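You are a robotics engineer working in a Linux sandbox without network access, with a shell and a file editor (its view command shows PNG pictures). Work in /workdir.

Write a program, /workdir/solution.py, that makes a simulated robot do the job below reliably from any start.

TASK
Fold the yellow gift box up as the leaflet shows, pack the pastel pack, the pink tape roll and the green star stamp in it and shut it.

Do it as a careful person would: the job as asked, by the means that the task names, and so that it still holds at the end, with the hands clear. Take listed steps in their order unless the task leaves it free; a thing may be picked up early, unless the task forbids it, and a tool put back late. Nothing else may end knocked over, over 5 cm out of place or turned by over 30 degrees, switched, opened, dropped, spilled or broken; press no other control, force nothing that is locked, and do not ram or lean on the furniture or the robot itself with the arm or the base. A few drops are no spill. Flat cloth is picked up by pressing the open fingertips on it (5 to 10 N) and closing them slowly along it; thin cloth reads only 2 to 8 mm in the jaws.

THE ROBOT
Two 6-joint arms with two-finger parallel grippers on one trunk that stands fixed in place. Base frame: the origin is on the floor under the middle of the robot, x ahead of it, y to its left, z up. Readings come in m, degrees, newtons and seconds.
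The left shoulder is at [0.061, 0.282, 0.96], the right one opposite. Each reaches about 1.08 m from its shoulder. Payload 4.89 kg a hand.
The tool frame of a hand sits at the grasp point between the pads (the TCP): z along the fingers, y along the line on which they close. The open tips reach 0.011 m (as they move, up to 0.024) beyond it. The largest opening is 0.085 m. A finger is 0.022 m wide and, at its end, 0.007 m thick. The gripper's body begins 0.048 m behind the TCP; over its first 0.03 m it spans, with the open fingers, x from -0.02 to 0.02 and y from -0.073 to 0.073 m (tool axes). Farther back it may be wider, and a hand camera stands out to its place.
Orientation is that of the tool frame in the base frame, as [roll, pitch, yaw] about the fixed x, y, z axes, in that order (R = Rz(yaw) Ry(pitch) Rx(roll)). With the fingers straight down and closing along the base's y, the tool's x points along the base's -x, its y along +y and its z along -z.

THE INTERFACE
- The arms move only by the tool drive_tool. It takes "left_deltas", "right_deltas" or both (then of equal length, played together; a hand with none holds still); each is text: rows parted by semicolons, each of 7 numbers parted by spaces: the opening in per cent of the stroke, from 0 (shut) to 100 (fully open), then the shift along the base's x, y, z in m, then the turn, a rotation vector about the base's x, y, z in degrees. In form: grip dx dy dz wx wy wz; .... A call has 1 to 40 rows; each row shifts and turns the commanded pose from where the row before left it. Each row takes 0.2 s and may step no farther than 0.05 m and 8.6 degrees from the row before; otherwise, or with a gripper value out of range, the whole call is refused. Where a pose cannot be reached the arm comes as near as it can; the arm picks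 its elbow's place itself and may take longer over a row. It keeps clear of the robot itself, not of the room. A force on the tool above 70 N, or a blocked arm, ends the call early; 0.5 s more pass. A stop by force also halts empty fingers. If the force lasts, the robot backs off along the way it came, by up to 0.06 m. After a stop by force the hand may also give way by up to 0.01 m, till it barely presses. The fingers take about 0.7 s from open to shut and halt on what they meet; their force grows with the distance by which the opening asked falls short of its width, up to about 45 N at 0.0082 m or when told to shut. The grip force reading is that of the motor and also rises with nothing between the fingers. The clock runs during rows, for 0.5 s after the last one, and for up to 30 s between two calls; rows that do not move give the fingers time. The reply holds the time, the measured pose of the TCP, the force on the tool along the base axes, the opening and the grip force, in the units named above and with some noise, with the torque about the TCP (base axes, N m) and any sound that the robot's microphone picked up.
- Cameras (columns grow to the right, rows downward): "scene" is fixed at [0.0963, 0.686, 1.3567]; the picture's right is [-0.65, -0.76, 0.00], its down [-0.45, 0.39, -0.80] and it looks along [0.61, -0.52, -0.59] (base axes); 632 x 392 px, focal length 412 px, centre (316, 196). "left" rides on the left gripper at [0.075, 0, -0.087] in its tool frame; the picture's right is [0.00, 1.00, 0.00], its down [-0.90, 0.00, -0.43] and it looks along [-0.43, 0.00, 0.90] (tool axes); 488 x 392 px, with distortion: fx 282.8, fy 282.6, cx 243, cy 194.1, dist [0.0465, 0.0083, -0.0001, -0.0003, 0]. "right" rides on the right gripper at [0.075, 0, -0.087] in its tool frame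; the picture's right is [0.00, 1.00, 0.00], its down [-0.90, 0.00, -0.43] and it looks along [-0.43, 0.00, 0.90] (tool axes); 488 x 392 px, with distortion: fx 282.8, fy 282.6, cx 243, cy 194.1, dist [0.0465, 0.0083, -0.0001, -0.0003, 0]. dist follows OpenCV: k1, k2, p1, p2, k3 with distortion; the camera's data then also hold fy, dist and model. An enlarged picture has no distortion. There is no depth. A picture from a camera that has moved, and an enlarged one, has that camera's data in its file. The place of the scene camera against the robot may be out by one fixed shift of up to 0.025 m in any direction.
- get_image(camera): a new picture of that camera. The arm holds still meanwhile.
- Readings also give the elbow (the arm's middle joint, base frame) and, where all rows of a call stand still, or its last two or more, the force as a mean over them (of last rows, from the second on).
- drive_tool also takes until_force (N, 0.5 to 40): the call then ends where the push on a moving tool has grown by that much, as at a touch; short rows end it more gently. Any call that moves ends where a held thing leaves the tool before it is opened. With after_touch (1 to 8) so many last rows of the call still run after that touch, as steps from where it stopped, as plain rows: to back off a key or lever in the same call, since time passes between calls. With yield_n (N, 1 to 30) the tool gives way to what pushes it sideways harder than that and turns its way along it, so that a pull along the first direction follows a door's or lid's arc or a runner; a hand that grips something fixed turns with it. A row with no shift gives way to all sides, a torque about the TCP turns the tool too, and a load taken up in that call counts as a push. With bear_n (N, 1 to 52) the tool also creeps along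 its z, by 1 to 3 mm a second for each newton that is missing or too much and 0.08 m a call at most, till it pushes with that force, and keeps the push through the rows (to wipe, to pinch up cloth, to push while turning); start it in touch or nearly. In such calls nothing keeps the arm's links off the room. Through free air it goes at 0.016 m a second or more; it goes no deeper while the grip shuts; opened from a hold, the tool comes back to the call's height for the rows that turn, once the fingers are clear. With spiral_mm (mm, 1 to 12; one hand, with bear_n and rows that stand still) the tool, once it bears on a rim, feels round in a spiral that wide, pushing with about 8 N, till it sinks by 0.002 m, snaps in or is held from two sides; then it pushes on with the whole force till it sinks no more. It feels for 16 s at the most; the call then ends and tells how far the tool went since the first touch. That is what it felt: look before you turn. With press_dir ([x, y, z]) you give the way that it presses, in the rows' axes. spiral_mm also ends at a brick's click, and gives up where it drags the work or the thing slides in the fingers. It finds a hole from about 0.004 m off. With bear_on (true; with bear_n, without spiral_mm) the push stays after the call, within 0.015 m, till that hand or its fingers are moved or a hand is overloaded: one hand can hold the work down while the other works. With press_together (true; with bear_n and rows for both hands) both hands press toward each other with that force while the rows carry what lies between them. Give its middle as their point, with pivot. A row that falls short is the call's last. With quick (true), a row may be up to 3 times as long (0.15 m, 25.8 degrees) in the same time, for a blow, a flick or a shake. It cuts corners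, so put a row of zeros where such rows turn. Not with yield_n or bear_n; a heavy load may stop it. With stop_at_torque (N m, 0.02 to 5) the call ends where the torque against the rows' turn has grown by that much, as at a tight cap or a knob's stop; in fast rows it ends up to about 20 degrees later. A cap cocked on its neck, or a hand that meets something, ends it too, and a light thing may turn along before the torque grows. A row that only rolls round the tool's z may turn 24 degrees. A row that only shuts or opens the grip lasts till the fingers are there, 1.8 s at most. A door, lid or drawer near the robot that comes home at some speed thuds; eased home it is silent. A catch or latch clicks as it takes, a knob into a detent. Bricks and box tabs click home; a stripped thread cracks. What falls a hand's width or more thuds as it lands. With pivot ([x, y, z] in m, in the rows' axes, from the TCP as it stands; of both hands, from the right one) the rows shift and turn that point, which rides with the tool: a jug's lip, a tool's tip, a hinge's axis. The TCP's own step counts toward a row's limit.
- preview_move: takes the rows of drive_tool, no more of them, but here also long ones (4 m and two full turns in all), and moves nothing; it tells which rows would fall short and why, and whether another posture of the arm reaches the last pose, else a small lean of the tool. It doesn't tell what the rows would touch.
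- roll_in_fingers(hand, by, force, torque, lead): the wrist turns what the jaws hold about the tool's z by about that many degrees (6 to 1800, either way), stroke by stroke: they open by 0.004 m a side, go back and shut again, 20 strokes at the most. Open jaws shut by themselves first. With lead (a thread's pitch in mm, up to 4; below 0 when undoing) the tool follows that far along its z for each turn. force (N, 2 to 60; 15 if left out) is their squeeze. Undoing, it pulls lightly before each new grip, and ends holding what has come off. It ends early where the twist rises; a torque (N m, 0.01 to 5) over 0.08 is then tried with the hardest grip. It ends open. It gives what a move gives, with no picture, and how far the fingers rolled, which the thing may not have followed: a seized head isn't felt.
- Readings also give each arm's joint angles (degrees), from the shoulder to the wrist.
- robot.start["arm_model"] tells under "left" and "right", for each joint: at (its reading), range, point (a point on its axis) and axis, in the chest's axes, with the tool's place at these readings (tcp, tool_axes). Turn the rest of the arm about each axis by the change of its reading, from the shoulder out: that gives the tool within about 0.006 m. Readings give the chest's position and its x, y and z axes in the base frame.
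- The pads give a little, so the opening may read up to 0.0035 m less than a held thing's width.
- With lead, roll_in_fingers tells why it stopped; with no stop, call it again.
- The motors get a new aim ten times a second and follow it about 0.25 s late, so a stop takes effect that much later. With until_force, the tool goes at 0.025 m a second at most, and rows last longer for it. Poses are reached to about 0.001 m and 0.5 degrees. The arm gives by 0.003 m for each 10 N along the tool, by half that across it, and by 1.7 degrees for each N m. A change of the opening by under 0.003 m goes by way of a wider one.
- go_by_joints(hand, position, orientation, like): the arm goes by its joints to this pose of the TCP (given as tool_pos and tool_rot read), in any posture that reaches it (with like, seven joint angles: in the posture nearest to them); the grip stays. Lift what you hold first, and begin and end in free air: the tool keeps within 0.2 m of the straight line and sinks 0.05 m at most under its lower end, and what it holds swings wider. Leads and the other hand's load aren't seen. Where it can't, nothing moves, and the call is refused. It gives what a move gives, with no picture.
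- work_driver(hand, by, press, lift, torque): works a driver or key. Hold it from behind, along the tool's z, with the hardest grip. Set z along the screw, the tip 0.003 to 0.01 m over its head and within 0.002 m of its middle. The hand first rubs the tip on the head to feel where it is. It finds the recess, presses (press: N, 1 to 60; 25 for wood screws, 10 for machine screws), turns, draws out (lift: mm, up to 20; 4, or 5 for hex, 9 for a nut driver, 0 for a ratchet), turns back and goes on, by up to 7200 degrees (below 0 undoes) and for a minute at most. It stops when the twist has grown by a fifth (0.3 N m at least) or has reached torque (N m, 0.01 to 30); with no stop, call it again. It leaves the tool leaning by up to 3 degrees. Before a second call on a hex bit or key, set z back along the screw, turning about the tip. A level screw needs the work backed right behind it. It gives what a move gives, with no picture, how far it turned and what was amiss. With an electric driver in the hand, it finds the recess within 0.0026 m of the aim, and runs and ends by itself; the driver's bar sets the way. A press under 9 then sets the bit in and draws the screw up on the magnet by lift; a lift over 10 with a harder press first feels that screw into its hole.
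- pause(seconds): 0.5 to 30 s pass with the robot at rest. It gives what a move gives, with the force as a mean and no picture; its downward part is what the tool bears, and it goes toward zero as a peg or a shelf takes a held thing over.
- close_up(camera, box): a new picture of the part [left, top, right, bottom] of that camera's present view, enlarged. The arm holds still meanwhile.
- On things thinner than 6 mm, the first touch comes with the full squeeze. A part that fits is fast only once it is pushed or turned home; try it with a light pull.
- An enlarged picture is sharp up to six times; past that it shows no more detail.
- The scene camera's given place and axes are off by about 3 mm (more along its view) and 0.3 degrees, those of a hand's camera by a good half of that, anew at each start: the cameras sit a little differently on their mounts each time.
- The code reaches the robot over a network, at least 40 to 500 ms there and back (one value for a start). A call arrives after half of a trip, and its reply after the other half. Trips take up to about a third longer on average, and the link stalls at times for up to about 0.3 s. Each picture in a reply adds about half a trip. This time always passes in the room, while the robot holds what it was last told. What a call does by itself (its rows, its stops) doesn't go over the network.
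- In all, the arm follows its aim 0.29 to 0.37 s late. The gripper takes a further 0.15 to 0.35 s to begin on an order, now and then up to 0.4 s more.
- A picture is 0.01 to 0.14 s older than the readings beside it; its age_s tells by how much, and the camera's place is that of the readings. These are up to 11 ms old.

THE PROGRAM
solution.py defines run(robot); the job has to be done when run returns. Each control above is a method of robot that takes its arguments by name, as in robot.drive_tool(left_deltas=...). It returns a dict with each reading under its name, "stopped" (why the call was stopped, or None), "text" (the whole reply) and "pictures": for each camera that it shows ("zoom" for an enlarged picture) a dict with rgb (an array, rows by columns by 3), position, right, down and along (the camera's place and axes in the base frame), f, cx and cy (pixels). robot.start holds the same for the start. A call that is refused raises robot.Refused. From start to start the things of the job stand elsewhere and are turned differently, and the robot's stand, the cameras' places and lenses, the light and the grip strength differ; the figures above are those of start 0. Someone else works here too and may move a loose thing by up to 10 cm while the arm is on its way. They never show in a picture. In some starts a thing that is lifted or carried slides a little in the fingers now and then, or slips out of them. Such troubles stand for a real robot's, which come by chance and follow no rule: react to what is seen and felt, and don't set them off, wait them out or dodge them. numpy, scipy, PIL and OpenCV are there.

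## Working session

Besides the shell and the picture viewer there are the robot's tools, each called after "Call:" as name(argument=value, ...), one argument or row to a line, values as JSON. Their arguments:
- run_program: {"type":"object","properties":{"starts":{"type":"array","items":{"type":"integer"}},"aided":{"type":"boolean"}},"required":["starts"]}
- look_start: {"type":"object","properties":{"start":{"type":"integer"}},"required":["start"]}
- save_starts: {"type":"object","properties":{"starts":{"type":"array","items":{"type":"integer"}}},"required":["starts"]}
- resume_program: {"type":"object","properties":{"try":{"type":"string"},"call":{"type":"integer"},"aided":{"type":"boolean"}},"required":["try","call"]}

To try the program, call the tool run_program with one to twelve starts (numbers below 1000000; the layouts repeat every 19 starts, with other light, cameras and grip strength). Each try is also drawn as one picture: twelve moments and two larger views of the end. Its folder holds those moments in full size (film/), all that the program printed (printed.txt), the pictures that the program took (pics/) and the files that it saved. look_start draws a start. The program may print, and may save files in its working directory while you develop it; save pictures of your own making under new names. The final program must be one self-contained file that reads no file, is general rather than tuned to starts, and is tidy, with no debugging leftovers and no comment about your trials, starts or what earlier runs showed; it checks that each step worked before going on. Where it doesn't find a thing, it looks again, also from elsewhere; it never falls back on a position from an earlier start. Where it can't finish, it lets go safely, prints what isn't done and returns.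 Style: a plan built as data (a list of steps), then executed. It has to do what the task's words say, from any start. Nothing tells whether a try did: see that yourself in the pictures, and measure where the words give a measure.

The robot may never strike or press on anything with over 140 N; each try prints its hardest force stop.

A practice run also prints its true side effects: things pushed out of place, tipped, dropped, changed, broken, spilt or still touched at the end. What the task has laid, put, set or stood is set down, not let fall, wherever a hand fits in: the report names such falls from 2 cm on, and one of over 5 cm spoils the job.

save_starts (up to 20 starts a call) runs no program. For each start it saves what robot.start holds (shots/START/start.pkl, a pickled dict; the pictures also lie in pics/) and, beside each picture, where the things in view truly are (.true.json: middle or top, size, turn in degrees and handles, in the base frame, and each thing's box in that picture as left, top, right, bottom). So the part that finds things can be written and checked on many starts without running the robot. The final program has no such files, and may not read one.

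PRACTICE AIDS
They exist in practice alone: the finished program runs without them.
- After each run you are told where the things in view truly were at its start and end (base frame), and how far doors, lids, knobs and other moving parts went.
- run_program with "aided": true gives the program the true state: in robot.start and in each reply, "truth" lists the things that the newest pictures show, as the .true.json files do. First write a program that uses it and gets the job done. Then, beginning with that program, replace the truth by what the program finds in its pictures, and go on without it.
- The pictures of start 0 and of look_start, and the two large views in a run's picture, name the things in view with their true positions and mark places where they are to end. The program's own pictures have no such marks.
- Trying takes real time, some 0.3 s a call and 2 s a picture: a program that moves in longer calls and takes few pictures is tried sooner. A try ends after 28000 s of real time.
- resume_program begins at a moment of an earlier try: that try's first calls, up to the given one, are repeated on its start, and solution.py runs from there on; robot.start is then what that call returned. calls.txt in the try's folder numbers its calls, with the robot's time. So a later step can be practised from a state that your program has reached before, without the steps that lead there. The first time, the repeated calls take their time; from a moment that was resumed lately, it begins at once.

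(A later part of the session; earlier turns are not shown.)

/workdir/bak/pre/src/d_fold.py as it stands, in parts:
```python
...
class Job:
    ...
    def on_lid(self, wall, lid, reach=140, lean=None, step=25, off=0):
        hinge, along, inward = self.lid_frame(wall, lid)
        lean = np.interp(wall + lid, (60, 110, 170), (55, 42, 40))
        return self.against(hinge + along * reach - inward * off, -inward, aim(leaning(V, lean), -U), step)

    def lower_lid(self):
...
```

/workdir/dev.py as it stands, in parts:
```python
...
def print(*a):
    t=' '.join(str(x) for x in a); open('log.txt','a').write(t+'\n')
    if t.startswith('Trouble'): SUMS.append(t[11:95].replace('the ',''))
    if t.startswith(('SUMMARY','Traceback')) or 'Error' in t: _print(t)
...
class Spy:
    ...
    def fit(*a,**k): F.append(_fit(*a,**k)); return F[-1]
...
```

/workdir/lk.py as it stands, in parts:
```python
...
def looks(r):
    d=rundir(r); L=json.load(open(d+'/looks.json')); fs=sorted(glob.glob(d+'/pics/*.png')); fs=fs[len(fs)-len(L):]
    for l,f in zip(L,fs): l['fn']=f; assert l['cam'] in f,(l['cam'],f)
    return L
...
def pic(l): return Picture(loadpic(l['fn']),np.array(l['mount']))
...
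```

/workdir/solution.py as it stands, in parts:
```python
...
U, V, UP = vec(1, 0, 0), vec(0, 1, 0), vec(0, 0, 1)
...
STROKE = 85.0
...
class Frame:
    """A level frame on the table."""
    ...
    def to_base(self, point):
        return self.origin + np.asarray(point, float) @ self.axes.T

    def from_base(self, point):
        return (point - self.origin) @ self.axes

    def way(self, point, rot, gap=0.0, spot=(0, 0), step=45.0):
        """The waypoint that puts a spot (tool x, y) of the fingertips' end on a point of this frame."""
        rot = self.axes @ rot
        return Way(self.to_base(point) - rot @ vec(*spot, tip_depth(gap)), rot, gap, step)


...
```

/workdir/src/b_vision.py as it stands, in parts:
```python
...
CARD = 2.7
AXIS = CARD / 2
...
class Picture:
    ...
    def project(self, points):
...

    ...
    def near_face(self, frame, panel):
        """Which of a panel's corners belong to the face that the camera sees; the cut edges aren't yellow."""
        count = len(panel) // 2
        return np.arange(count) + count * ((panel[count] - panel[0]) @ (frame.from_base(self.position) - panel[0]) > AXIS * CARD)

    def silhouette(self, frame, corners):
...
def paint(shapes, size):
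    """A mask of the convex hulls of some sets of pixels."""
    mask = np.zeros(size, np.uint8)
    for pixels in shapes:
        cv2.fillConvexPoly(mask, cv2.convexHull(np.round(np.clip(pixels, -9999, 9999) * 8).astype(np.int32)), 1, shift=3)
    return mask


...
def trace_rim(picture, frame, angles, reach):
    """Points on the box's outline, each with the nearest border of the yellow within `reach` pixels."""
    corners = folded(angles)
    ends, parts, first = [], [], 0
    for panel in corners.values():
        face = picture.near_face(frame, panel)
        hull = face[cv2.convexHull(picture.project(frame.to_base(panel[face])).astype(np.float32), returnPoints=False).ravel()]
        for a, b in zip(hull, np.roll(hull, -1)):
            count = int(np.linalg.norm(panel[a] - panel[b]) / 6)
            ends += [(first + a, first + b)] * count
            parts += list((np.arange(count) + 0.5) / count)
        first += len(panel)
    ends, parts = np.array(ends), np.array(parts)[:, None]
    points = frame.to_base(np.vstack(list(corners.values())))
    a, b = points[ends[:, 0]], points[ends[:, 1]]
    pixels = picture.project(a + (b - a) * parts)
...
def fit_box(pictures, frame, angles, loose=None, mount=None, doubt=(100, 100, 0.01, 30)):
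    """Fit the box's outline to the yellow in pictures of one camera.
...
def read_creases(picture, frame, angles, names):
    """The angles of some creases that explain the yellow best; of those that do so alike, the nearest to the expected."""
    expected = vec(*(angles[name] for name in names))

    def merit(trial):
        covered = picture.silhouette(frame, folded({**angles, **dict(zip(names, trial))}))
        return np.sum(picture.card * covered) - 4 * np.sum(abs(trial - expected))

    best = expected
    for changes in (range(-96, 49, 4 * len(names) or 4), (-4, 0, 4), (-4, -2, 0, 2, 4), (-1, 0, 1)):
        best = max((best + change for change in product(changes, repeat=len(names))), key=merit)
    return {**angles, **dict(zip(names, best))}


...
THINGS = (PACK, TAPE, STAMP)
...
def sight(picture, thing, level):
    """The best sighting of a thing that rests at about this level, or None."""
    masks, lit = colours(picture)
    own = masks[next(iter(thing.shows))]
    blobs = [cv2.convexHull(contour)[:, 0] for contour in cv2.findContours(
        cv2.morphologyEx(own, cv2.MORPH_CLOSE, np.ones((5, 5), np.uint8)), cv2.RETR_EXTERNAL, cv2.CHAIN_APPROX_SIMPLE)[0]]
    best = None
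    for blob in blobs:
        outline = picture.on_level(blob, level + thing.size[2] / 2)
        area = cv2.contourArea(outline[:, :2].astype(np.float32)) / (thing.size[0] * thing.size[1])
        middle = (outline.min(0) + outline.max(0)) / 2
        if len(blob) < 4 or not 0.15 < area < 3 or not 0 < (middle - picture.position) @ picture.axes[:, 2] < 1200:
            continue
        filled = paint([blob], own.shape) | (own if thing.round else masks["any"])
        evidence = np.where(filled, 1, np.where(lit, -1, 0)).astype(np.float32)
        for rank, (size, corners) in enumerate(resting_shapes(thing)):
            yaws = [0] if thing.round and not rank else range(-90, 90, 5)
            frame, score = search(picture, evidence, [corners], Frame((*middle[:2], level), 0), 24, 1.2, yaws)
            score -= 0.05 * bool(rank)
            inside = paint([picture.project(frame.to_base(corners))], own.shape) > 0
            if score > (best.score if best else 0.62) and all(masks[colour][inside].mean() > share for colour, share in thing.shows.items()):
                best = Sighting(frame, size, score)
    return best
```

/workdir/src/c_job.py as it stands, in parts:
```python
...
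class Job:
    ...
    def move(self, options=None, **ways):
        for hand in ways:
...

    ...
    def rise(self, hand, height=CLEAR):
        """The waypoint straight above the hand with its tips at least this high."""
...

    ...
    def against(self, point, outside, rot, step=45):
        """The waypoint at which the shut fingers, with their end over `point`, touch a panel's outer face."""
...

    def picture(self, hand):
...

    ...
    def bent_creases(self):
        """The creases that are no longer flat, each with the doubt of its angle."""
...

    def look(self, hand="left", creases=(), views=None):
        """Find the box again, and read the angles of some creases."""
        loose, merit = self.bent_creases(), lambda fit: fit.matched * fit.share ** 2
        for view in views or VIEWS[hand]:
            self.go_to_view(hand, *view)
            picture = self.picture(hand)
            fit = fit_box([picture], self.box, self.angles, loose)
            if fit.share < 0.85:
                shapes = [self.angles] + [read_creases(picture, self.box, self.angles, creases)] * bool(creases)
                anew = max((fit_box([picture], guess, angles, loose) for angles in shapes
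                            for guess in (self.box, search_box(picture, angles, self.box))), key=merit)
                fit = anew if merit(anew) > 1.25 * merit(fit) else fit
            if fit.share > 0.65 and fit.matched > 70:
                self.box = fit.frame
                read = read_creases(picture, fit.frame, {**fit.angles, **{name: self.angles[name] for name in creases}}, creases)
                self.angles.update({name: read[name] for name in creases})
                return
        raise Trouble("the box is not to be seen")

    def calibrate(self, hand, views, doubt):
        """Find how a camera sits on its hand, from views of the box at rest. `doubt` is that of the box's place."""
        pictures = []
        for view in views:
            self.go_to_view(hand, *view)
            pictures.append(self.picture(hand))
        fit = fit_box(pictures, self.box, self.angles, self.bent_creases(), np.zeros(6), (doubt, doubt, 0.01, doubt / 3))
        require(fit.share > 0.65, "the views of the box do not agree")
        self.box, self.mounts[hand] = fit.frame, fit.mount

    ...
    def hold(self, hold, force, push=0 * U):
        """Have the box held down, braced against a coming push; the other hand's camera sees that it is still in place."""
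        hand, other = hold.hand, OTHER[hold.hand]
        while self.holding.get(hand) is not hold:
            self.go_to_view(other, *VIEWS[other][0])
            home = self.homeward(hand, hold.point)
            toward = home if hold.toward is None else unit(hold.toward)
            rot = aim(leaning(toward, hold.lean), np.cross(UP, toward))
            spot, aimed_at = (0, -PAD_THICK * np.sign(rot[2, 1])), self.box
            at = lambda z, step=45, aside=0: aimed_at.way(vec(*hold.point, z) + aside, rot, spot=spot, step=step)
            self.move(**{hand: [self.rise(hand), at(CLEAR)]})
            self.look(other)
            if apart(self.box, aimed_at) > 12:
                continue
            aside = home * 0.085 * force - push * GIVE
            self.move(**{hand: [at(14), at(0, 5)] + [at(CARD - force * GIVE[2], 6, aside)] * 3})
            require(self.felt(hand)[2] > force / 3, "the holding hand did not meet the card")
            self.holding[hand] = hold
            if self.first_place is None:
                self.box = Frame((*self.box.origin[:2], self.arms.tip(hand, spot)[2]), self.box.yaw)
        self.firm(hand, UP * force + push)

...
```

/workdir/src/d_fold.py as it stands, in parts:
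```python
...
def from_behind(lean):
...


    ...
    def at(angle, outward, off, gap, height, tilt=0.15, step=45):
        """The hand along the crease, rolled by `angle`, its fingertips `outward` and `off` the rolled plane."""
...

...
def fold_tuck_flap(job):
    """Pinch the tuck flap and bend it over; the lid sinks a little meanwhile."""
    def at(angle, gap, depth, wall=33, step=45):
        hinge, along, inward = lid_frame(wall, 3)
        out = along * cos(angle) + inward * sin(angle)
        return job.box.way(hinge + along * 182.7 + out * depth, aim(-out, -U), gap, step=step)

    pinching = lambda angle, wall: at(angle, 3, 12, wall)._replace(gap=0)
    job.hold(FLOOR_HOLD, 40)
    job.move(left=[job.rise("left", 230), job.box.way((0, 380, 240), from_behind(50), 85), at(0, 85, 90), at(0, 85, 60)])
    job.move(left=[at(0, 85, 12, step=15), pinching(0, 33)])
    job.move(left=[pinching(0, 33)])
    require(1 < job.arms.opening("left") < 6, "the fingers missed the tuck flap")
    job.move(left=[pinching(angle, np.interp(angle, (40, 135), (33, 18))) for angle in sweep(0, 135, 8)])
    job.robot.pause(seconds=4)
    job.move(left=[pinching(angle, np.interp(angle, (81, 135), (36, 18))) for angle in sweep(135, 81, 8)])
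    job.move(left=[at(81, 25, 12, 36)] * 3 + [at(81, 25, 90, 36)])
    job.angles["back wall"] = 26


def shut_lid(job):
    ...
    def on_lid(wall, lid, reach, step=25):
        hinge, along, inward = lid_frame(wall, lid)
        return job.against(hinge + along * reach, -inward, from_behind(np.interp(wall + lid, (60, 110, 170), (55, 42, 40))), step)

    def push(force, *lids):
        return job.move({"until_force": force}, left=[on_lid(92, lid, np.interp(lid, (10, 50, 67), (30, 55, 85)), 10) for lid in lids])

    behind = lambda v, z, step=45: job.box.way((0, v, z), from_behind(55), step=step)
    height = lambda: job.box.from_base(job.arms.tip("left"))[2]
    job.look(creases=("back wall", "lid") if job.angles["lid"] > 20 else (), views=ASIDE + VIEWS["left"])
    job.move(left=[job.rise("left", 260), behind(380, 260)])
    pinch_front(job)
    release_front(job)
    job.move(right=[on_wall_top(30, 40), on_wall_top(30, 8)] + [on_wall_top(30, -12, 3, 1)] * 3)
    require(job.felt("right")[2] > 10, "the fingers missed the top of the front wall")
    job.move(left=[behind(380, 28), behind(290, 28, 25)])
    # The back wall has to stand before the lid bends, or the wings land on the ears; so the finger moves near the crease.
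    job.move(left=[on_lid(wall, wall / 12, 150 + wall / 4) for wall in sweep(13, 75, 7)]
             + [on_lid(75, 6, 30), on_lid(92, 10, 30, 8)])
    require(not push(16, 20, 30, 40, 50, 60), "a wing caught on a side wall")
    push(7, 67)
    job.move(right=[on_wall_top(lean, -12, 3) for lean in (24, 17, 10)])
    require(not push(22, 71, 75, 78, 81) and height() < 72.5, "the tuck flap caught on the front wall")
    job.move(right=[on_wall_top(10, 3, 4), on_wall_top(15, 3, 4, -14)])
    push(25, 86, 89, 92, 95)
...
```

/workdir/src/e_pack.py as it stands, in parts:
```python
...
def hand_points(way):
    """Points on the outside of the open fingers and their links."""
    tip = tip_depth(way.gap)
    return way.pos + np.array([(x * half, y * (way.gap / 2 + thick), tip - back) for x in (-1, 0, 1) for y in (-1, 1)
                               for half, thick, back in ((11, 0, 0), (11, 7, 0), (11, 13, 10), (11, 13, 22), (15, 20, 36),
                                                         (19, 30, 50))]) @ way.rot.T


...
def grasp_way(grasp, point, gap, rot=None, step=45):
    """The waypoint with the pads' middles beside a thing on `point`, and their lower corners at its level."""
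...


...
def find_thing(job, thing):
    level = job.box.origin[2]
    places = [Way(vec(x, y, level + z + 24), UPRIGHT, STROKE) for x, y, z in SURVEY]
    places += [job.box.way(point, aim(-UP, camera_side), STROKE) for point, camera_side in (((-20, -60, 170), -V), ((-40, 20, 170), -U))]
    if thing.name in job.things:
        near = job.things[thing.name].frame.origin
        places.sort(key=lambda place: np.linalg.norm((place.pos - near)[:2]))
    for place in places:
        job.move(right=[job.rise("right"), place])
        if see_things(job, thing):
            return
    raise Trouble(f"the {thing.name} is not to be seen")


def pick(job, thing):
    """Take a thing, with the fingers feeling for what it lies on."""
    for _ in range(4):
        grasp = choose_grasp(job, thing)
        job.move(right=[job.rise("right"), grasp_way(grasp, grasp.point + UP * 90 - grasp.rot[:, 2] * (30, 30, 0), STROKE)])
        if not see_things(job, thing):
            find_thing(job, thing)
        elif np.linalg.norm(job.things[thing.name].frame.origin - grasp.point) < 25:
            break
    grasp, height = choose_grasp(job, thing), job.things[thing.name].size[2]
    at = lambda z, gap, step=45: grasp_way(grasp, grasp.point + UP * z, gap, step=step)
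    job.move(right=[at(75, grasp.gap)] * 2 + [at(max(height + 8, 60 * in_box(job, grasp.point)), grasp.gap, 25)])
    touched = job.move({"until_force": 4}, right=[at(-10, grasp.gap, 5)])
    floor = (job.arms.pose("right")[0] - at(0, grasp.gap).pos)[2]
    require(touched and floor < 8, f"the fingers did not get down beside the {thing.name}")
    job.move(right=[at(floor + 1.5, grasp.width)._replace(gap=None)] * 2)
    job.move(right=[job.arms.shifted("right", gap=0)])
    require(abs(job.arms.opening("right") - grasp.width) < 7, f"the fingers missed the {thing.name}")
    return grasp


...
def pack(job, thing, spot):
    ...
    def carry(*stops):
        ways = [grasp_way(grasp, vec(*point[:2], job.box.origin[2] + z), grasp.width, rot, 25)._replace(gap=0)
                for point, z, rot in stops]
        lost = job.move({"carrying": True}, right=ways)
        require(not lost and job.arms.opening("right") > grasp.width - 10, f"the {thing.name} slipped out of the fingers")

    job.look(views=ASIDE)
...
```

```bash
cd /workdir && cp solution.py tmp/before.py && python3 - <<'E'
def rep(f,a,b):
    p='src/'+f; s=open(p).read(); assert s.count(a)==1,(f,a); open(p,'w').write(s.replace(a,b))
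rep('b_vision.py','''        return np.arange(count) + count * ((panel[count] - panel[0]) @ (frame.from_base(self.position) - panel[0]) > AXIS * CARD)
''','''        from_above = (panel[count] - panel[0]) @ (frame.from_base(self.position) - panel[0]) > AXIS * CARD
        return np.arange(count) + count * from_above
''')
rep('b_vision.py','''        cv2.fillConvexPoly(mask, cv2.convexHull(np.round(np.clip(pixels, -9999, 9999) * 8).astype(np.int32)), 1, shift=3)
''','''        eighths = np.round(np.clip(pixels, -9999, 9999) * 8).astype(np.int32)
        cv2.fillConvexPoly(mask, cv2.convexHull(eighths), 1, shift=3)
''')
rep('b_vision.py','''        hull = face[cv2.convexHull(picture.project(frame.to_base(panel[face])).astype(np.float32), returnPoints=False).ravel()]
''','''        shape = picture.project(frame.to_base(panel[face])).astype(np.float32)
        hull = face[cv2.convexHull(shape, returnPoints=False).ravel()]
''')
rep('b_vision.py','explain the yellow best; of those that do so alike, the nearest to the expected.','explain the yellow best; in doubt, those nearest to the expected ones.')
rep('b_vision.py','''    blobs = [cv2.convexHull(contour)[:, 0] for contour in cv2.findContours(
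        cv2.morphologyEx(own, cv2.MORPH_CLOSE, np.ones((5, 5), np.uint8)), cv2.RETR_EXTERNAL, cv2.CHAIN_APPROX_SIMPLE)[0]]
    best = None
    for blob in blobs:
''','''    closed, best = cv2.morphologyEx(own, cv2.MORPH_CLOSE, np.ones((5, 5), np.uint8)), None
    for contour in cv2.findContours(closed, cv2.RETR_EXTERNAL, cv2.CHAIN_APPROX_SIMPLE)[0]:
        blob = cv2.convexHull(contour)[:, 0]
''')
rep('b_vision.py','''0.62) and all(masks[colour][inside].mean() > share for colour, share in thing.shows.items()):''','''0.62) and all(masks[colour][inside].mean() > share
                                                              for colour, share in thing.shows.items()):''')
rep('c_job.py','''                read = read_creases(picture, fit.frame, {**fit.angles, **{name: self.angles[name] for name in creases}}, creases)
''','''                expected = {name: self.angles[name] for name in creases}
                read = read_creases(picture, fit.frame, {**fit.angles, **expected}, creases)
''')
rep('c_job.py','''self.bent_creases(), np.zeros(6), (doubt, doubt, 0.01, doubt / 3))''','''self.bent_creases(),
                      mount=np.zeros(6), doubt=(doubt, doubt, 0.01, doubt / 3))''')
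rep('c_job.py',"braced against a coming push; the other hand's camera sees that it is still in place.","braced against a coming push; the other camera sees that it is still in place.")
rep('d_fold.py','''from_behind(50), 85), at(0, 85, 90), at(0, 85, 60)])''','''from_behind(50), 85),
                   at(0, 85, 90), at(0, 85, 60)])''')
rep('d_fold.py','''        return job.against(hinge + along * reach, -inward, from_behind(np.interp(wall + lid, (60, 110, 170), (55, 42, 40))), step)
''','''        lean = np.interp(wall + lid, (60, 110, 170), (55, 42, 40))
        return job.against(hinge + along * reach, -inward, from_behind(lean), step)
''')
rep('d_fold.py','''        return job.move({"until_force": force}, left=[on_lid(92, lid, np.interp(lid, (10, 50, 67), (30, 55, 85)), 10) for lid in lids])
''','''        ways = [on_lid(92, lid, np.interp(lid, (10, 50, 67), (30, 55, 85)), 10) for lid in lids]
        return job.move({"until_force": force}, left=ways)
''')
rep('d_fold.py',"# The back wall has to stand before the lid bends, or the wings land on the ears; so the finger moves near the crease.","# The back wall has to stand before the lid bends, or the wings land on the ears; so the finger nears the crease.")
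rep('e_pack.py','''    return way.pos + np.array([(x * half, y * (way.gap / 2 + thick), tip - back) for x in (-1, 0, 1) for y in (-1, 1)
                               for half, thick, back in ((11, 0, 0), (11, 7, 0), (11, 13, 10), (11, 13, 22), (15, 20, 36),
                                                         (19, 30, 50))]) @ way.rot.T
''','''    profile = ((11, 0, 0), (11, 7, 0), (11, 13, 10), (11, 13, 22), (15, 20, 36), (19, 30, 50))
    return way.pos + np.array([(x * half, y * (way.gap / 2 + thick), tip - back) for x in (-1, 0, 1) for y in (-1, 1)
                               for half, thick, back in profile]) @ way.rot.T
''')
rep('e_pack.py','''STROKE) for point, camera_side in (((-20, -60, 170), -V), ((-40, 20, 170), -U))]''','''STROKE)
               for point, camera_side in (((-20, -60, 170), -V), ((-40, 20, 170), -U))]''')
rep('e_pack.py','''        job.move(right=[job.rise("right"), grasp_way(grasp, grasp.point + UP * 90 - grasp.rot[:, 2] * (30, 30, 0), STROKE)])
''','''        lookout = grasp.point + UP * 90 - grasp.rot[:, 2] * (30, 30, 0)
        job.move(right=[job.rise("right"), grasp_way(grasp, lookout, STROKE)])
''')
rep('e_pack.py','''grasp.width - 10, f"the {thing.name} slipped''','''grasp.width - 10,
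                f"the {thing.name} slipped''')
E
python3 b.py 0-19 && timeout 500 python3 dry.py 3 2>&1 | tail -3; rm -f log.txt; python3 - <<'E'
from lk import *
L=looks('50:71'); l=[l for l in L if l['step']==16 and l['cam']=='right'][0]; p=pic(l)
for t in THINGS: s=sight(p,t,745); print(t.name,s and (s.frame.origin,s.score))
l=[l for l in L if l['step']==15][-1]; f=fit_box([pic(l)],Frame(l['box'][:3],l['box'][3]),l['angles']); print(f.matched,f.share)
E
python3 b.py final; awk 'length>120' solution.py | wc -l; wc -l solution.py; grep -n "print\|open(" solution.py; mkdir -p bak/053 && cp src/* solution.py bak/053/
```

```text
17 pack pink tape r 173/36   (7, 4) w2 71 t 34
18 pack green star  222/45   (7, 4) w2 72 t 35
19 shut lid          67/45   (8, 7) w2 39 t 55
pastel pack (array([ 857.8, -155.1,  745. ]), 0.9283010959625244)
pink tape roll (array([ 773.5, -189.8,  745. ]), 0.8899483680725098)
green star stamp (array([ 704.9, -161.5,  745. ]), 0.9299753308296204)
96 0.7111111111111111
0
1207 solution.py
638:                print(f"The {hand} hand could not draw back all the way: {trouble}")
1189:        print(f"Trouble in '{step.name}': {trouble}")
1204:            print("Not done:", "; ".join(step.name for step in PLAN[number:]))
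1207:    print("The box is folded, packed and shut.")
```

Call:
run_program(
  starts=[100,101,102,103,104,105,106,107,108,109,110,111],
)

```text
start 100: the program ran to its end; ended at 617 s after 235 calls; force stops 0; side effects: none; picture: runs/053_start100/film.png
truly, at the start (base frame, m): yellow gift box middle [0.68, 0.185, 0.741], turned 0.0 degrees; pastel pack middle [0.695, -0.135, 0.754], turned 87.0 degrees; yellow gift box inside top [0.68, 0.187, 0.743], turned 0.0 degrees; pink tape roll middle [0.787, -0.13, 0.754], turned 81.0 degrees; green star stamp middle [0.843, -0.177, 0.755], turned 69.0 degrees; yellow gift box back wall middle [0.68, 0.308, 0.741], turned to -0.0 degrees (shut 90.0, open 0.0); yellow gift box lid middle [0.68, 0.425, 0.741], turned to 0.0 degrees (shut 90.0, open 0.0); yellow gift box right back ear middle [0.807, 0.307, 0.741], turned to 0.0 degrees (shut 90.0, open 0.0); yellow gift box right lid wing middle [0.797, 0.428, 0.741], turned to 0.0 degrees (shut 90.0, open 0.0); yellow gift box left lid wing middle [0.563, 0.428, 0.741], turned to 0.0 degrees (shut 90.0, open 0.0); yellow gift box left back ear middle [0.553, 0.307, 0.741], turned to 0.0 degrees (shut 90.0, open 0.0); yellow gift box lid flap middle [0.681, 0.537, 0.741], turned to 0.0 degrees (shut 90.0, open 0.0); yellow gift box right side middle [0.807, 0.185, 0.741], turned to 0.0 degrees (shut 90.0, open 0.0); yellow face cloth middle [0.691, -0.47, 0.755]; leaflet middle [0.996, 0.254, 0.873], turned -94.0 degrees; wooden board middle [0.759, -0.145, 0.745], turned 81.0 degrees
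truly, at the end (base frame, m): yellow gift box middle [0.639, 0.178, 0.741], turned 12.0 degrees; yellow gift box wall top middle [0.658, 0.087, 0.793], turned to 88.2 degrees (shut 90.0, open 0.0); yellow gift box lid flap middle [0.657, 0.095, 0.771], turned to 87.4 degrees (shut 90.0, open 0.0); yellow gift box front wall middle [0.659, 0.083, 0.767], turned to 89.4 degrees (shut 90.0, open 0.0); yellow gift box inner wall middle [0.658, 0.09, 0.768], turned to 91.0 degrees (shut 90.0, open 0.0); yellow gift box lid middle [0.638, 0.185, 0.792], turned to 92.4 degrees (shut 90.0, open 0.0); yellow gift box left lid wing middle [0.545, 0.162, 0.772], turned to 93.4 degrees (shut 90.0, open 0.0); yellow gift box right lid wing middle [0.732, 0.201, 0.772], turned to 94.3 degrees (shut 90.0, open 0.0); yellow gift box left side middle [0.54, 0.157, 0.767], turned to 90.3 degrees (shut 90.0, open 0.0); yellow gift box right side middle [0.739, 0.199, 0.767], turned to 89.7 degrees (shut 90.0, open 0.0); yellow gift box back wall middle [0.619, 0.274, 0.767], turned to 87.7 degrees (shut 90.0, open 0.0); wooden board middle [0.759, -0.145, 0.745], turned 81.0 degrees; leaflet middle [0.996, 0.254, 0.873], turned -94.0 degrees
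truly, parts that move: yellow gift box back wall turns from 90 (shut) to 0 (open) degrees: -0 at the start, -0.1 to 90.6 on the way, 87.7 at the end; yellow gift box lid turns from 90 (shut) to 0 (open) degrees: 0 at the start, -1.4 to 92.4 on the way, 92.4 at the end; yellow gift box right back ear turns from 90 (shut) to 0 (open) degrees: 0 at the start, -43 to 160.6 on the way, 91.5 at the end; yellow gift box right lid wing turns from 90 (shut) to 0 (open) degrees: 0 at the start, 0 to 159.5 on the way, 94.3 at the end; yellow gift box left lid wing turns from 90 (shut) to 0 (open) degrees: 0 at the start, -0.1 to 162.9 on the way, 93.4 at the end; yellow gift box left back ear turns from 90 (shut) to 0 (open) degrees: 0 at the start, -55.4 to 155 on the way, 92.6 at the end; yellow gift box lid flap turns from 90 (shut) to 0 (open) degrees: 0 at the start, -4.7 to 134.9 on the way, 87.4 at the end; yellow gift box right side turns from 90 (shut) to 0 (open) degrees: 0 at the start, 0 to 150.5 on the way, 89.7 at the end
The box is folded, packed and shut.

start 101: the program ran to its end; ended at 709 s after 261 calls; force stops 0; side effects: none; picture: runs/053_start101/film.png
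truly, at the start (base frame, m): yellow gift box middle [0.774, 0.257, 0.741], turned -18.0 degrees; pastel pack middle [0.701, -0.241, 0.754], turned 174.0 degrees; yellow gift box inside top [0.775, 0.259, 0.743], turned -18.0 degrees; pink tape roll middle [0.699, -0.149, 0.754], turned 168.0 degrees; green star stamp middle [0.749, -0.095, 0.755], turned 156.0 degrees; wooden board middle [0.714, -0.177, 0.745], turned 168.0 degrees; yellow gift box left side middle [0.653, 0.297, 0.741], turned to 0.0 degrees (shut 90.0, open 0.0); yellow gift box left front ear middle [0.615, 0.181, 0.741], turned to -0.0 degrees (shut 90.0, open 0.0); yellow gift box left back ear middle [0.692, 0.413, 0.741], turned to 0.0 degrees (shut 90.0, open 0.0); yellow face cloth middle [0.741, -0.42, 0.755]; yellow gift box inner wall middle [0.718, 0.087, 0.741], turned to 0.0 degrees (shut 90.0, open 0.0); yellow gift box front wall middle [0.736, 0.141, 0.741], turned to -0.0 degrees (shut 90.0, open 0.0); yellow gift box back wall middle [0.812, 0.373, 0.741], turned to -0.0 degrees (shut 90.0, open 0.0); yellow gift box wall top middle [0.726, 0.114, 0.741], turned to -0.0 degrees (shut 90.0, open 0.0); yellow gift box left lid wing middle [0.739, 0.524, 0.741], turned to 0.0 degrees (shut 90.0, open 0.0); yellow gift box right front ear middle [0.856, 0.101, 0.741], turned to -0.0 degrees (shut 90.0, open 0.0)
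truly, at the end (base frame, m): yellow gift box middle [0.714, 0.19, 0.741], turned 13.0 degrees; yellow gift box wall top middle [0.735, 0.099, 0.793], turned to 87.4 degrees (shut 90.0, open 0.0); yellow gift box lid flap middle [0.733, 0.107, 0.772], turned to 87.5 degrees (shut 90.0, open 0.0); yellow gift box front wall middle [0.735, 0.096, 0.767], turned to 89.4 degrees (shut 90.0, open 0.0); yellow gift box inner wall middle [0.734, 0.102, 0.768], turned to 91.8 degrees (shut 90.0, open 0.0); yellow gift box lid middle [0.713, 0.197, 0.793], turned to 92.2 degrees (shut 90.0, open 0.0); yellow gift box left lid wing middle [0.62, 0.173, 0.773], turned to 95.1 degrees (shut 90.0, open 0.0); yellow gift box right lid wing middle [0.806, 0.214, 0.773], turned to 96.0 degrees (shut 90.0, open 0.0); yellow gift box left side middle [0.615, 0.168, 0.767], turned to 89.5 degrees (shut 90.0, open 0.0); yellow gift box right side middle [0.813, 0.212, 0.767], turned to 89.5 degrees (shut 90.0, open 0.0); yellow gift box back wall middle [0.693, 0.285, 0.767], turned to 87.6 degrees (shut 90.0, open 0.0); wooden board middle [0.714, -0.177, 0.745], turned 168.0 degrees; leaflet middle [1.072, 0.27, 0.873], turned -95.0 degrees
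truly, parts that move: yellow gift box left side turns from 90 (shut) to 0 (open) degrees: 0 at the start, 0 to 151.7 on the way, 89.5 at the end; yellow gift box left front ear turns from 90 (shut) to 0 (open) degrees: -0 at the start, -47.9 to 152.9 on the way, 89.6 at the end; yellow gift box left back ear turns from 90 (shut) to 0 (open) degrees: 0 at the start, -47.8 to 157.9 on the way, 90.4 at the end; yellow gift box inner wall turns from 90 (shut) to 0 (open) degrees: 0 at the start, 0 to 107.6 on the way, 91.8 at the end; yellow gift box front wall turns from 90 (shut) to 0 (open) degrees: -0 at the start, -0.1 to 90.6 on the way, 89.4 at the end; yellow gift box back wall turns from 90 (shut) to 0 (open) degrees: -0 at the start, -0.1 to 90.6 on the way, 87.6 at the end; yellow gift box wall top turns from 90 (shut) to 0 (open) degrees: -0 at the start, -0 to 97.1 on the way, 87.4 at the end; yellow gift box left lid wing turns from 90 (shut) to 0 (open) degrees: 0 at the start, -0.3 to 160.9 on the way, 95.1 at the end
Trouble in 'pack the pink tape roll': the fingers missed the pink tape roll
The box is folded, packed and shut.

start 102: the program ran to its end; ended at 589 s after 233 calls; force stops 0; side effects: none; picture: runs/053_start102/film.png
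truly, at the start (base frame, m): yellow gift box middle [0.807, 0.219, 0.741], turned 17.0 degrees; pastel pack middle [0.723, -0.112, 0.754], turned 8.0 degrees; yellow gift box inside top [0.806, 0.221, 0.743], turned 17.0 degrees; pink tape roll middle [0.746, -0.201, 0.754], turned 2.0 degrees; green star stamp middle [0.71, -0.265, 0.755], turned -10.0 degrees; yellow gift box left side middle [0.685, 0.182, 0.741], turned to 0.0 degrees (shut 90.0, open 0.0); yellow gift box left back ear middle [0.649, 0.298, 0.741], turned to 0.0 degrees (shut 90.0, open 0.0); yellow gift box left front ear middle [0.722, 0.065, 0.741], turned to -0.0 degrees (shut 90.0, open 0.0); yellow gift box left lid wing middle [0.623, 0.416, 0.741], turned to 0.0 degrees (shut 90.0, open 0.0); yellow gift box back wall middle [0.77, 0.336, 0.741], turned to -0.0 degrees (shut 90.0, open 0.0); wooden board middle [0.725, -0.177, 0.745], turned 2.0 degrees; yellow gift box front wall middle [0.843, 0.102, 0.741], turned to -0.0 degrees (shut 90.0, open 0.0); yellow gift box lid middle [0.736, 0.448, 0.741], turned to 0.0 degrees (shut 90.0, open 0.0); yellow gift box wall top middle [0.851, 0.075, 0.741], turned to -0.0 degrees (shut 90.0, open 0.0); yellow gift box inner wall middle [0.86, 0.048, 0.741], turned to 0.0 degrees (shut 90.0, open 0.0); yellow gift box right side middle [0.928, 0.257, 0.741], turned to 0.0 degrees (shut 90.0, open 0.0)
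truly, at the end (base frame, m): yellow gift box wall top middle [0.738, 0.084, 0.793], turned to 83.1 degrees (shut 90.0, open 0.0); yellow gift box lid flap middle [0.736, 0.092, 0.775], turned to 88.1 degrees (shut 90.0, open 0.0); yellow gift box front wall middle [0.738, 0.081, 0.767], turned to 89.5 degrees (shut 90.0, open 0.0); yellow gift box inner wall middle [0.737, 0.088, 0.768], turned to 96.0 degrees (shut 90.0, open 0.0); yellow gift box lid middle [0.715, 0.182, 0.794], turned to 91.5 degrees (shut 90.0, open 0.0); yellow gift box right lid wing middle [0.809, 0.2, 0.774], turned to 94.5 degrees (shut 90.0, open 0.0); yellow gift box left lid wing middle [0.623, 0.158, 0.774], turned to 92.7 degrees (shut 90.0, open 0.0); yellow gift box right side middle [0.816, 0.198, 0.767], turned to 89.5 degrees (shut 90.0, open 0.0); yellow gift box left side middle [0.618, 0.153, 0.767], turned to 89.8 degrees (shut 90.0, open 0.0); yellow gift box back wall middle [0.696, 0.271, 0.767], turned to 87.5 degrees (shut 90.0, open 0.0); wooden board middle [0.725, -0.177, 0.745], turned 2.0 degrees; leaflet middle [1.114, 0.176, 0.873], turned -84.0 degrees
truly, parts that move: yellow gift box left side turns from 90 (shut) to 0 (open) degrees: 0 at the start, 0 to 154.3 on the way, 89.8 at the end; yellow gift box left back ear turns from 90 (shut) to 0 (open) degrees: 0 at the start, -57.2 to 156.1 on the way, 90 at the end; yellow gift box left front ear turns from 90 (shut) to 0 (open) degrees: -0 at the start, -57.2 to 151.7 on the way, 89.6 at the end; yellow gift box left lid wing turns from 90 (shut) to 0 (open) degrees: 0 at the start, 0 to 159 on the way, 92.7 at the end; yellow gift box back wall turns from 90 (shut) to 0 (open) degrees: -0 at the start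, -0.3 to 90.6 on the way, 87.5 at the end; yellow gift box front wall turns from 90 (shut) to 0 (open) degrees: -0 at the start, -0.1 to 90.5 on the way, 89.5 at the end; yellow gift box lid turns from 90 (shut) to 0 (open) degrees: 0 at the start, -1.3 to 91.6 on the way, 91.5 at the end; yellow gift box wall top turns from 90 (shut) to 0 (open) degrees: -0 at the start, -0 to 97.1 on the way, 83.1 at the end
The box is folded, packed and shut.

start 103: the program ran to its end; ended at 602 s after 238 calls; force stops 0; side effects: none; picture: runs/053_start103/film.png
truly, at the start (base frame, m): yellow gift box middle [0.782, 0.051, 0.741], turned -19.0 degrees; pastel pack middle [0.873, -0.301, 0.754], turned -77.0 degrees; yellow gift box inside top [0.782, 0.053, 0.743], turned -19.0 degrees; pink tape roll middle [0.786, -0.332, 0.754], turned -83.0 degrees; green star stamp middle [0.719, -0.302, 0.755], turned -95.0 degrees; yellow gift box left side middle [0.662, 0.093, 0.741], turned to 0.0 degrees (shut 90.0, open 0.0); yellow gift box left back ear middle [0.702, 0.208, 0.741], turned to 0.0 degrees (shut 90.0, open 0.0); yellow gift box left front ear middle [0.621, -0.022, 0.741], turned to -0.0 degrees (shut 90.0, open 0.0); yellow gift box left lid wing middle [0.751, 0.319, 0.741], turned to 0.0 degrees (shut 90.0, open 0.0); yellow gift box back wall middle [0.822, 0.167, 0.741], turned to -0.0 degrees (shut 90.0, open 0.0); yellow gift box front wall middle [0.741, -0.064, 0.741], turned to -0.0 degrees (shut 90.0, open 0.0); wooden board middle [0.809, -0.309, 0.745], turned -83.0 degrees; yellow gift box wall top middle [0.732, -0.091, 0.741], turned to -0.0 degrees (shut 90.0, open 0.0); yellow gift box lid middle [0.861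, 0.277, 0.741], turned to 0.0 degrees (shut 90.0, open 0.0); yellow gift box inner wall middle [0.722, -0.118, 0.741], turned to 0.0 degrees (shut 90.0, open 0.0); yellow face cloth middle [0.791, -0.57, 0.755]
truly, at the end (base frame, m): yellow gift box middle [0.714, 0.174, 0.741], turned 12.0 degrees; yellow gift box wall top middle [0.734, 0.082, 0.793], turned to 84.4 degrees (shut 90.0, open 0.0); yellow gift box lid flap middle [0.732, 0.09, 0.774], turned to 88.0 degrees (shut 90.0, open 0.0); yellow gift box front wall middle [0.734, 0.079, 0.767], turned to 89.5 degrees (shut 90.0, open 0.0); yellow gift box inner wall middle [0.733, 0.086, 0.768], turned to 94.8 degrees (shut 90.0, open 0.0); yellow gift box lid middle [0.713, 0.18, 0.794], turned to 91.6 degrees (shut 90.0, open 0.0); yellow gift box right lid wing middle [0.805, 0.196, 0.774], turned to 99.7 degrees (shut 90.0, open 0.0); yellow gift box left lid wing middle [0.62, 0.157, 0.774], turned to 93.6 degrees (shut 90.0, open 0.0); yellow gift box right side middle [0.813, 0.195, 0.767], turned to 89.5 degrees (shut 90.0, open 0.0); yellow gift box left side middle [0.615, 0.152, 0.767], turned to 89.8 degrees (shut 90.0, open 0.0); yellow gift box back wall middle [0.694, 0.269, 0.767], turned to 87.6 degrees (shut 90.0, open 0.0); leaflet middle [1.106, 0.187, 0.873], turned -94.0 degrees; wooden board middle [0.809, -0.309, 0.745], turned -83.0 degrees
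truly, parts that move: yellow gift box left side turns from 90 (shut) to 0 (open) degrees: 0 at the start, 0 to 152.9 on the way, 89.8 at the end; yellow gift box left back ear turns from 90 (shut) to 0 (open) degrees: 0 at the start, -52.4 to 157.3 on the way, 90.8 at the end; yellow gift box left front ear turns from 90 (shut) to 0 (open) degrees: -0 at the start, -52.4 to 152.6 on the way, 89.6 at the end; yellow gift box left lid wing turns from 90 (shut) to 0 (open) degrees: 0 at the start, 0 to 160 on the way, 93.6 at the end; yellow gift box back wall turns from 90 (shut) to 0 (open) degrees: -0 at the start, -0 to 90.6 on the way, 87.6 at the end; yellow gift box front wall turns from 90 (shut) to 0 (open) degrees: -0 at the start, -0.1 to 90.6 on the way, 89.5 at the end; yellow gift box wall top turns from 90 (shut) to 0 (open) degrees: -0 at the start, -0 to 97.3 on the way, 84.4 at the end; yellow gift box lid turns from 90 (shut) to 0 (open) degrees: 0 at the start, -1.4 to 91.6 on the way, 91.6 at the end
The box is folded, packed and shut.

start 104: the program ran to its end; ended at 604 s after 239 calls; force stops 0; side effects: none; picture: runs/053_start104/film.png
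truly, at the start (base frame, m): yellow gift box middle [0.691, 0.272, 0.741], turned 26.0 degrees; pastel pack middle [0.708, -0.095, 0.754], turned 108.0 degrees; yellow gift box inside top [0.69, 0.273, 0.743], turned 26.0 degrees; pink tape roll middle [0.792, -0.057, 0.754], turned 102.0 degrees; green star stamp middle [0.862, -0.081, 0.755], turned 90.0 degrees; yellow gift box back wall middle [0.637, 0.382, 0.741], turned to -0.0 degrees (shut 90.0, open 0.0); yellow gift box lid middle [0.585, 0.486, 0.741], turned to -0.0 degrees (shut 90.0, open 0.0); yellow gift box left back ear middle [0.523, 0.325, 0.741], turned to 0.0 degrees (shut 90.0, open 0.0); yellow gift box left lid wing middle [0.479, 0.438, 0.741], turned to 0.0 degrees (shut 90.0, open 0.0); yellow gift box right back ear middle [0.751, 0.437, 0.741], turned to 0.0 degrees (shut 90.0, open 0.0); yellow gift box right lid wing middle [0.689, 0.541, 0.741], turned to 0.0 degrees (shut 90.0, open 0.0); yellow gift box lid flap middle [0.536, 0.587, 0.741], turned to 0.0 degrees (shut 90.0, open 0.0); wooden board middle [0.772, -0.082, 0.745], turned 102.0 degrees; yellow gift box left side middle [0.577, 0.216, 0.741], turned to 0.0 degrees (shut 90.0, open 0.0); yellow gift box left front ear middle [0.631, 0.106, 0.741], turned to -0.0 degrees (shut 90.0, open 0.0); yellow gift box right side middle [0.805, 0.328, 0.741], turned to 0.0 degrees (shut 90.0, open 0.0)
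truly, at the end (base frame, m): yellow gift box middle [0.646, 0.203, 0.741], turned 13.0 degrees; yellow gift box wall top middle [0.667, 0.112, 0.793], turned to 83.4 degrees (shut 90.0, open 0.0); yellow gift box lid flap middle [0.665, 0.12, 0.773], turned to 87.6 degrees (shut 90.0, open 0.0); yellow gift box front wall middle [0.667, 0.108, 0.767], turned to 89.5 degrees (shut 90.0, open 0.0); yellow gift box inner wall middle [0.666, 0.115, 0.768], turned to 95.8 degrees (shut 90.0, open 0.0); yellow gift box lid middle [0.644, 0.21, 0.793], turned to 92.0 degrees (shut 90.0, open 0.0); yellow gift box right lid wing middle [0.738, 0.227, 0.773], turned to 95.7 degrees (shut 90.0, open 0.0); yellow gift box left lid wing middle [0.552, 0.185, 0.773], turned to 95.0 degrees (shut 90.0, open 0.0); yellow gift box right side middle [0.745, 0.225, 0.767], turned to 89.5 degrees (shut 90.0, open 0.0); yellow gift box left side middle [0.547, 0.18, 0.767], turned to 89.8 degrees (shut 90.0, open 0.0); yellow gift box back wall middle [0.624, 0.298, 0.767], turned to 87.6 degrees (shut 90.0, open 0.0); wooden board middle [0.772, -0.082, 0.745], turned 102.0 degrees; leaflet middle [1.006, 0.33, 0.873], turned -84.0 degrees
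truly, parts that move: yellow gift box back wall turns from 90 (shut) to 0 (open) degrees: -0 at the start, -0.5 to 90.6 on the way, 87.6 at the end; yellow gift box lid turns from 90 (shut) to 0 (open) degrees: -0 at the start, -1.3 to 92 on the way, 92 at the end; yellow gift box left back ear turns from 90 (shut) to 0 (open) degrees: 0 at the start, -55 to 155.9 on the way, 90 at the end; yellow gift box left lid wing turns from 90 (shut) to 0 (open) degrees: 0 at the start, 0 to 161.8 on the way, 95 at the end; yellow gift box right back ear turns from 90 (shut) to 0 (open) degrees: 0 at the start, -41.8 to 159.7 on the way, 89.9 at the end; yellow gift box right lid wing turns from 90 (shut) to 0 (open) degrees: 0 at the start, -0.1 to 161.9 on the way, 95.7 at the end; yellow gift box lid flap turns from 90 (shut) to 0 (open) degrees: 0 at the start, -4.7 to 134.5 on the way, 87.6 at the end; yellow gift box left side turns from 90 (shut) to 0 (open) degrees: 0 at the start, 0 to 153.7 on the way, 89.8 at the end
The box is folded, packed and shut.

start 105: the program ran to its end; ended at 625 s after 256 calls; force stops 0; side effects: none; picture: runs/053_start105/film.png
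truly, at the start (base frame, m): yellow gift box middle [0.719, 0.244, 0.741], turned 4.0 degrees; pastel pack middle [0.668, -0.173, 0.754], turned 138.0 degrees; yellow gift box inside top [0.719, 0.246, 0.743], turned 4.0 degrees; pink tape roll middle [0.721, -0.098, 0.754], turned 132.0 degrees; green star stamp middle [0.793, -0.083, 0.755], turned 120.0 degrees; yellow gift box left back ear middle [0.584, 0.357, 0.741], turned to 0.0 degrees (shut 90.0, open 0.0); yellow gift box left side middle [0.592, 0.235, 0.741], turned to 0.0 degrees (shut 90.0, open 0.0); yellow gift box back wall middle [0.711, 0.366, 0.741], turned to -0.0 degrees (shut 90.0, open 0.0); yellow gift box left lid wing middle [0.586, 0.478, 0.741], turned to 0.0 degrees (shut 90.0, open 0.0); wooden board middle [0.716, -0.129, 0.745], turned 132.0 degrees; yellow gift box lid middle [0.703, 0.483, 0.741], turned to 0.0 degrees (shut 90.0, open 0.0); yellow gift box left front ear middle [0.6, 0.113, 0.741], turned to -0.0 degrees (shut 90.0, open 0.0); yellow gift box right back ear middle [0.837, 0.374, 0.741], turned to 0.0 degrees (shut 90.0, open 0.0); yellow face cloth middle [0.741, -0.42, 0.755]; yellow gift box front wall middle [0.727, 0.122, 0.741], turned to -0.0 degrees (shut 90.0, open 0.0); yellow gift box right side middle [0.846, 0.253, 0.741], turned to 0.0 degrees (shut 90.0, open 0.0)
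truly, at the end (base frame, m): yellow gift box wall top middle [0.691, 0.09, 0.793], turned to 84.8 degrees (shut 90.0, open 0.0); yellow gift box lid flap middle [0.69, 0.098, 0.775], turned to 88.2 degrees (shut 90.0, open 0.0); yellow gift box front wall middle [0.692, 0.087, 0.767], turned to 89.5 degrees (shut 90.0, open 0.0); yellow gift box inner wall middle [0.691, 0.094, 0.768], turned to 94.3 degrees (shut 90.0, open 0.0); yellow gift box lid middle [0.67, 0.189, 0.794], turned to 91.3 degrees (shut 90.0, open 0.0); yellow gift box left lid wing middle [0.578, 0.164, 0.774], turned to 96.9 degrees (shut 90.0, open 0.0); yellow gift box right lid wing middle [0.763, 0.205, 0.774], turned to 96.6 degrees (shut 90.0, open 0.0); yellow gift box left side middle [0.572, 0.16, 0.767], turned to 89.9 degrees (shut 90.0, open 0.0); yellow gift box right side middle [0.77, 0.204, 0.767], turned to 89.5 degrees (shut 90.0, open 0.0); yellow gift box back wall middle [0.65, 0.277, 0.767], turned to 87.5 degrees (shut 90.0, open 0.0); wooden board middle [0.716, -0.129, 0.745], turned 132.0 degrees; leaflet middle [1.078, 0.283, 0.873], turned -81.0 degrees
truly, parts that move: yellow gift box left back ear turns from 90 (shut) to 0 (open) degrees: 0 at the start, -55.7 to 158.5 on the way, 89.5 at the end; yellow gift box left side turns from 90 (shut) to 0 (open) degrees: 0 at the start, 0 to 153.9 on the way, 89.9 at the end; yellow gift box back wall turns from 90 (shut) to 0 (open) degrees: -0 at the start, -0.1 to 90.6 on the way, 87.5 at the end; yellow gift box left lid wing turns from 90 (shut) to 0 (open) degrees: 0 at the start, -0.3 to 165.1 on the way, 96.9 at the end; yellow gift box lid turns from 90 (shut) to 0 (open) degrees: 0 at the start, -1.4 to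 91.6 on the way, 91.3 at the end; yellow gift box left front ear turns from 90 (shut) to 0 (open) degrees: -0 at the start, -55.8 to 155 on the way, 89.6 at the end; yellow gift box right back ear turns from 90 (shut) to 0 (open) degrees: 0 at the start, -43.4 to 154.4 on the way, 90.1 at the end; yellow gift box front wall turns from 90 (shut) to 0 (open) degrees: -0 at the start, -0.1 to 90.5 on the way, 89.5 at the end
The box is folded, packed and shut.

start 106: the program ran to its end; ended at 703 s after 252 calls; force stops 0; side effects: none; picture: runs/053_start106/film.png
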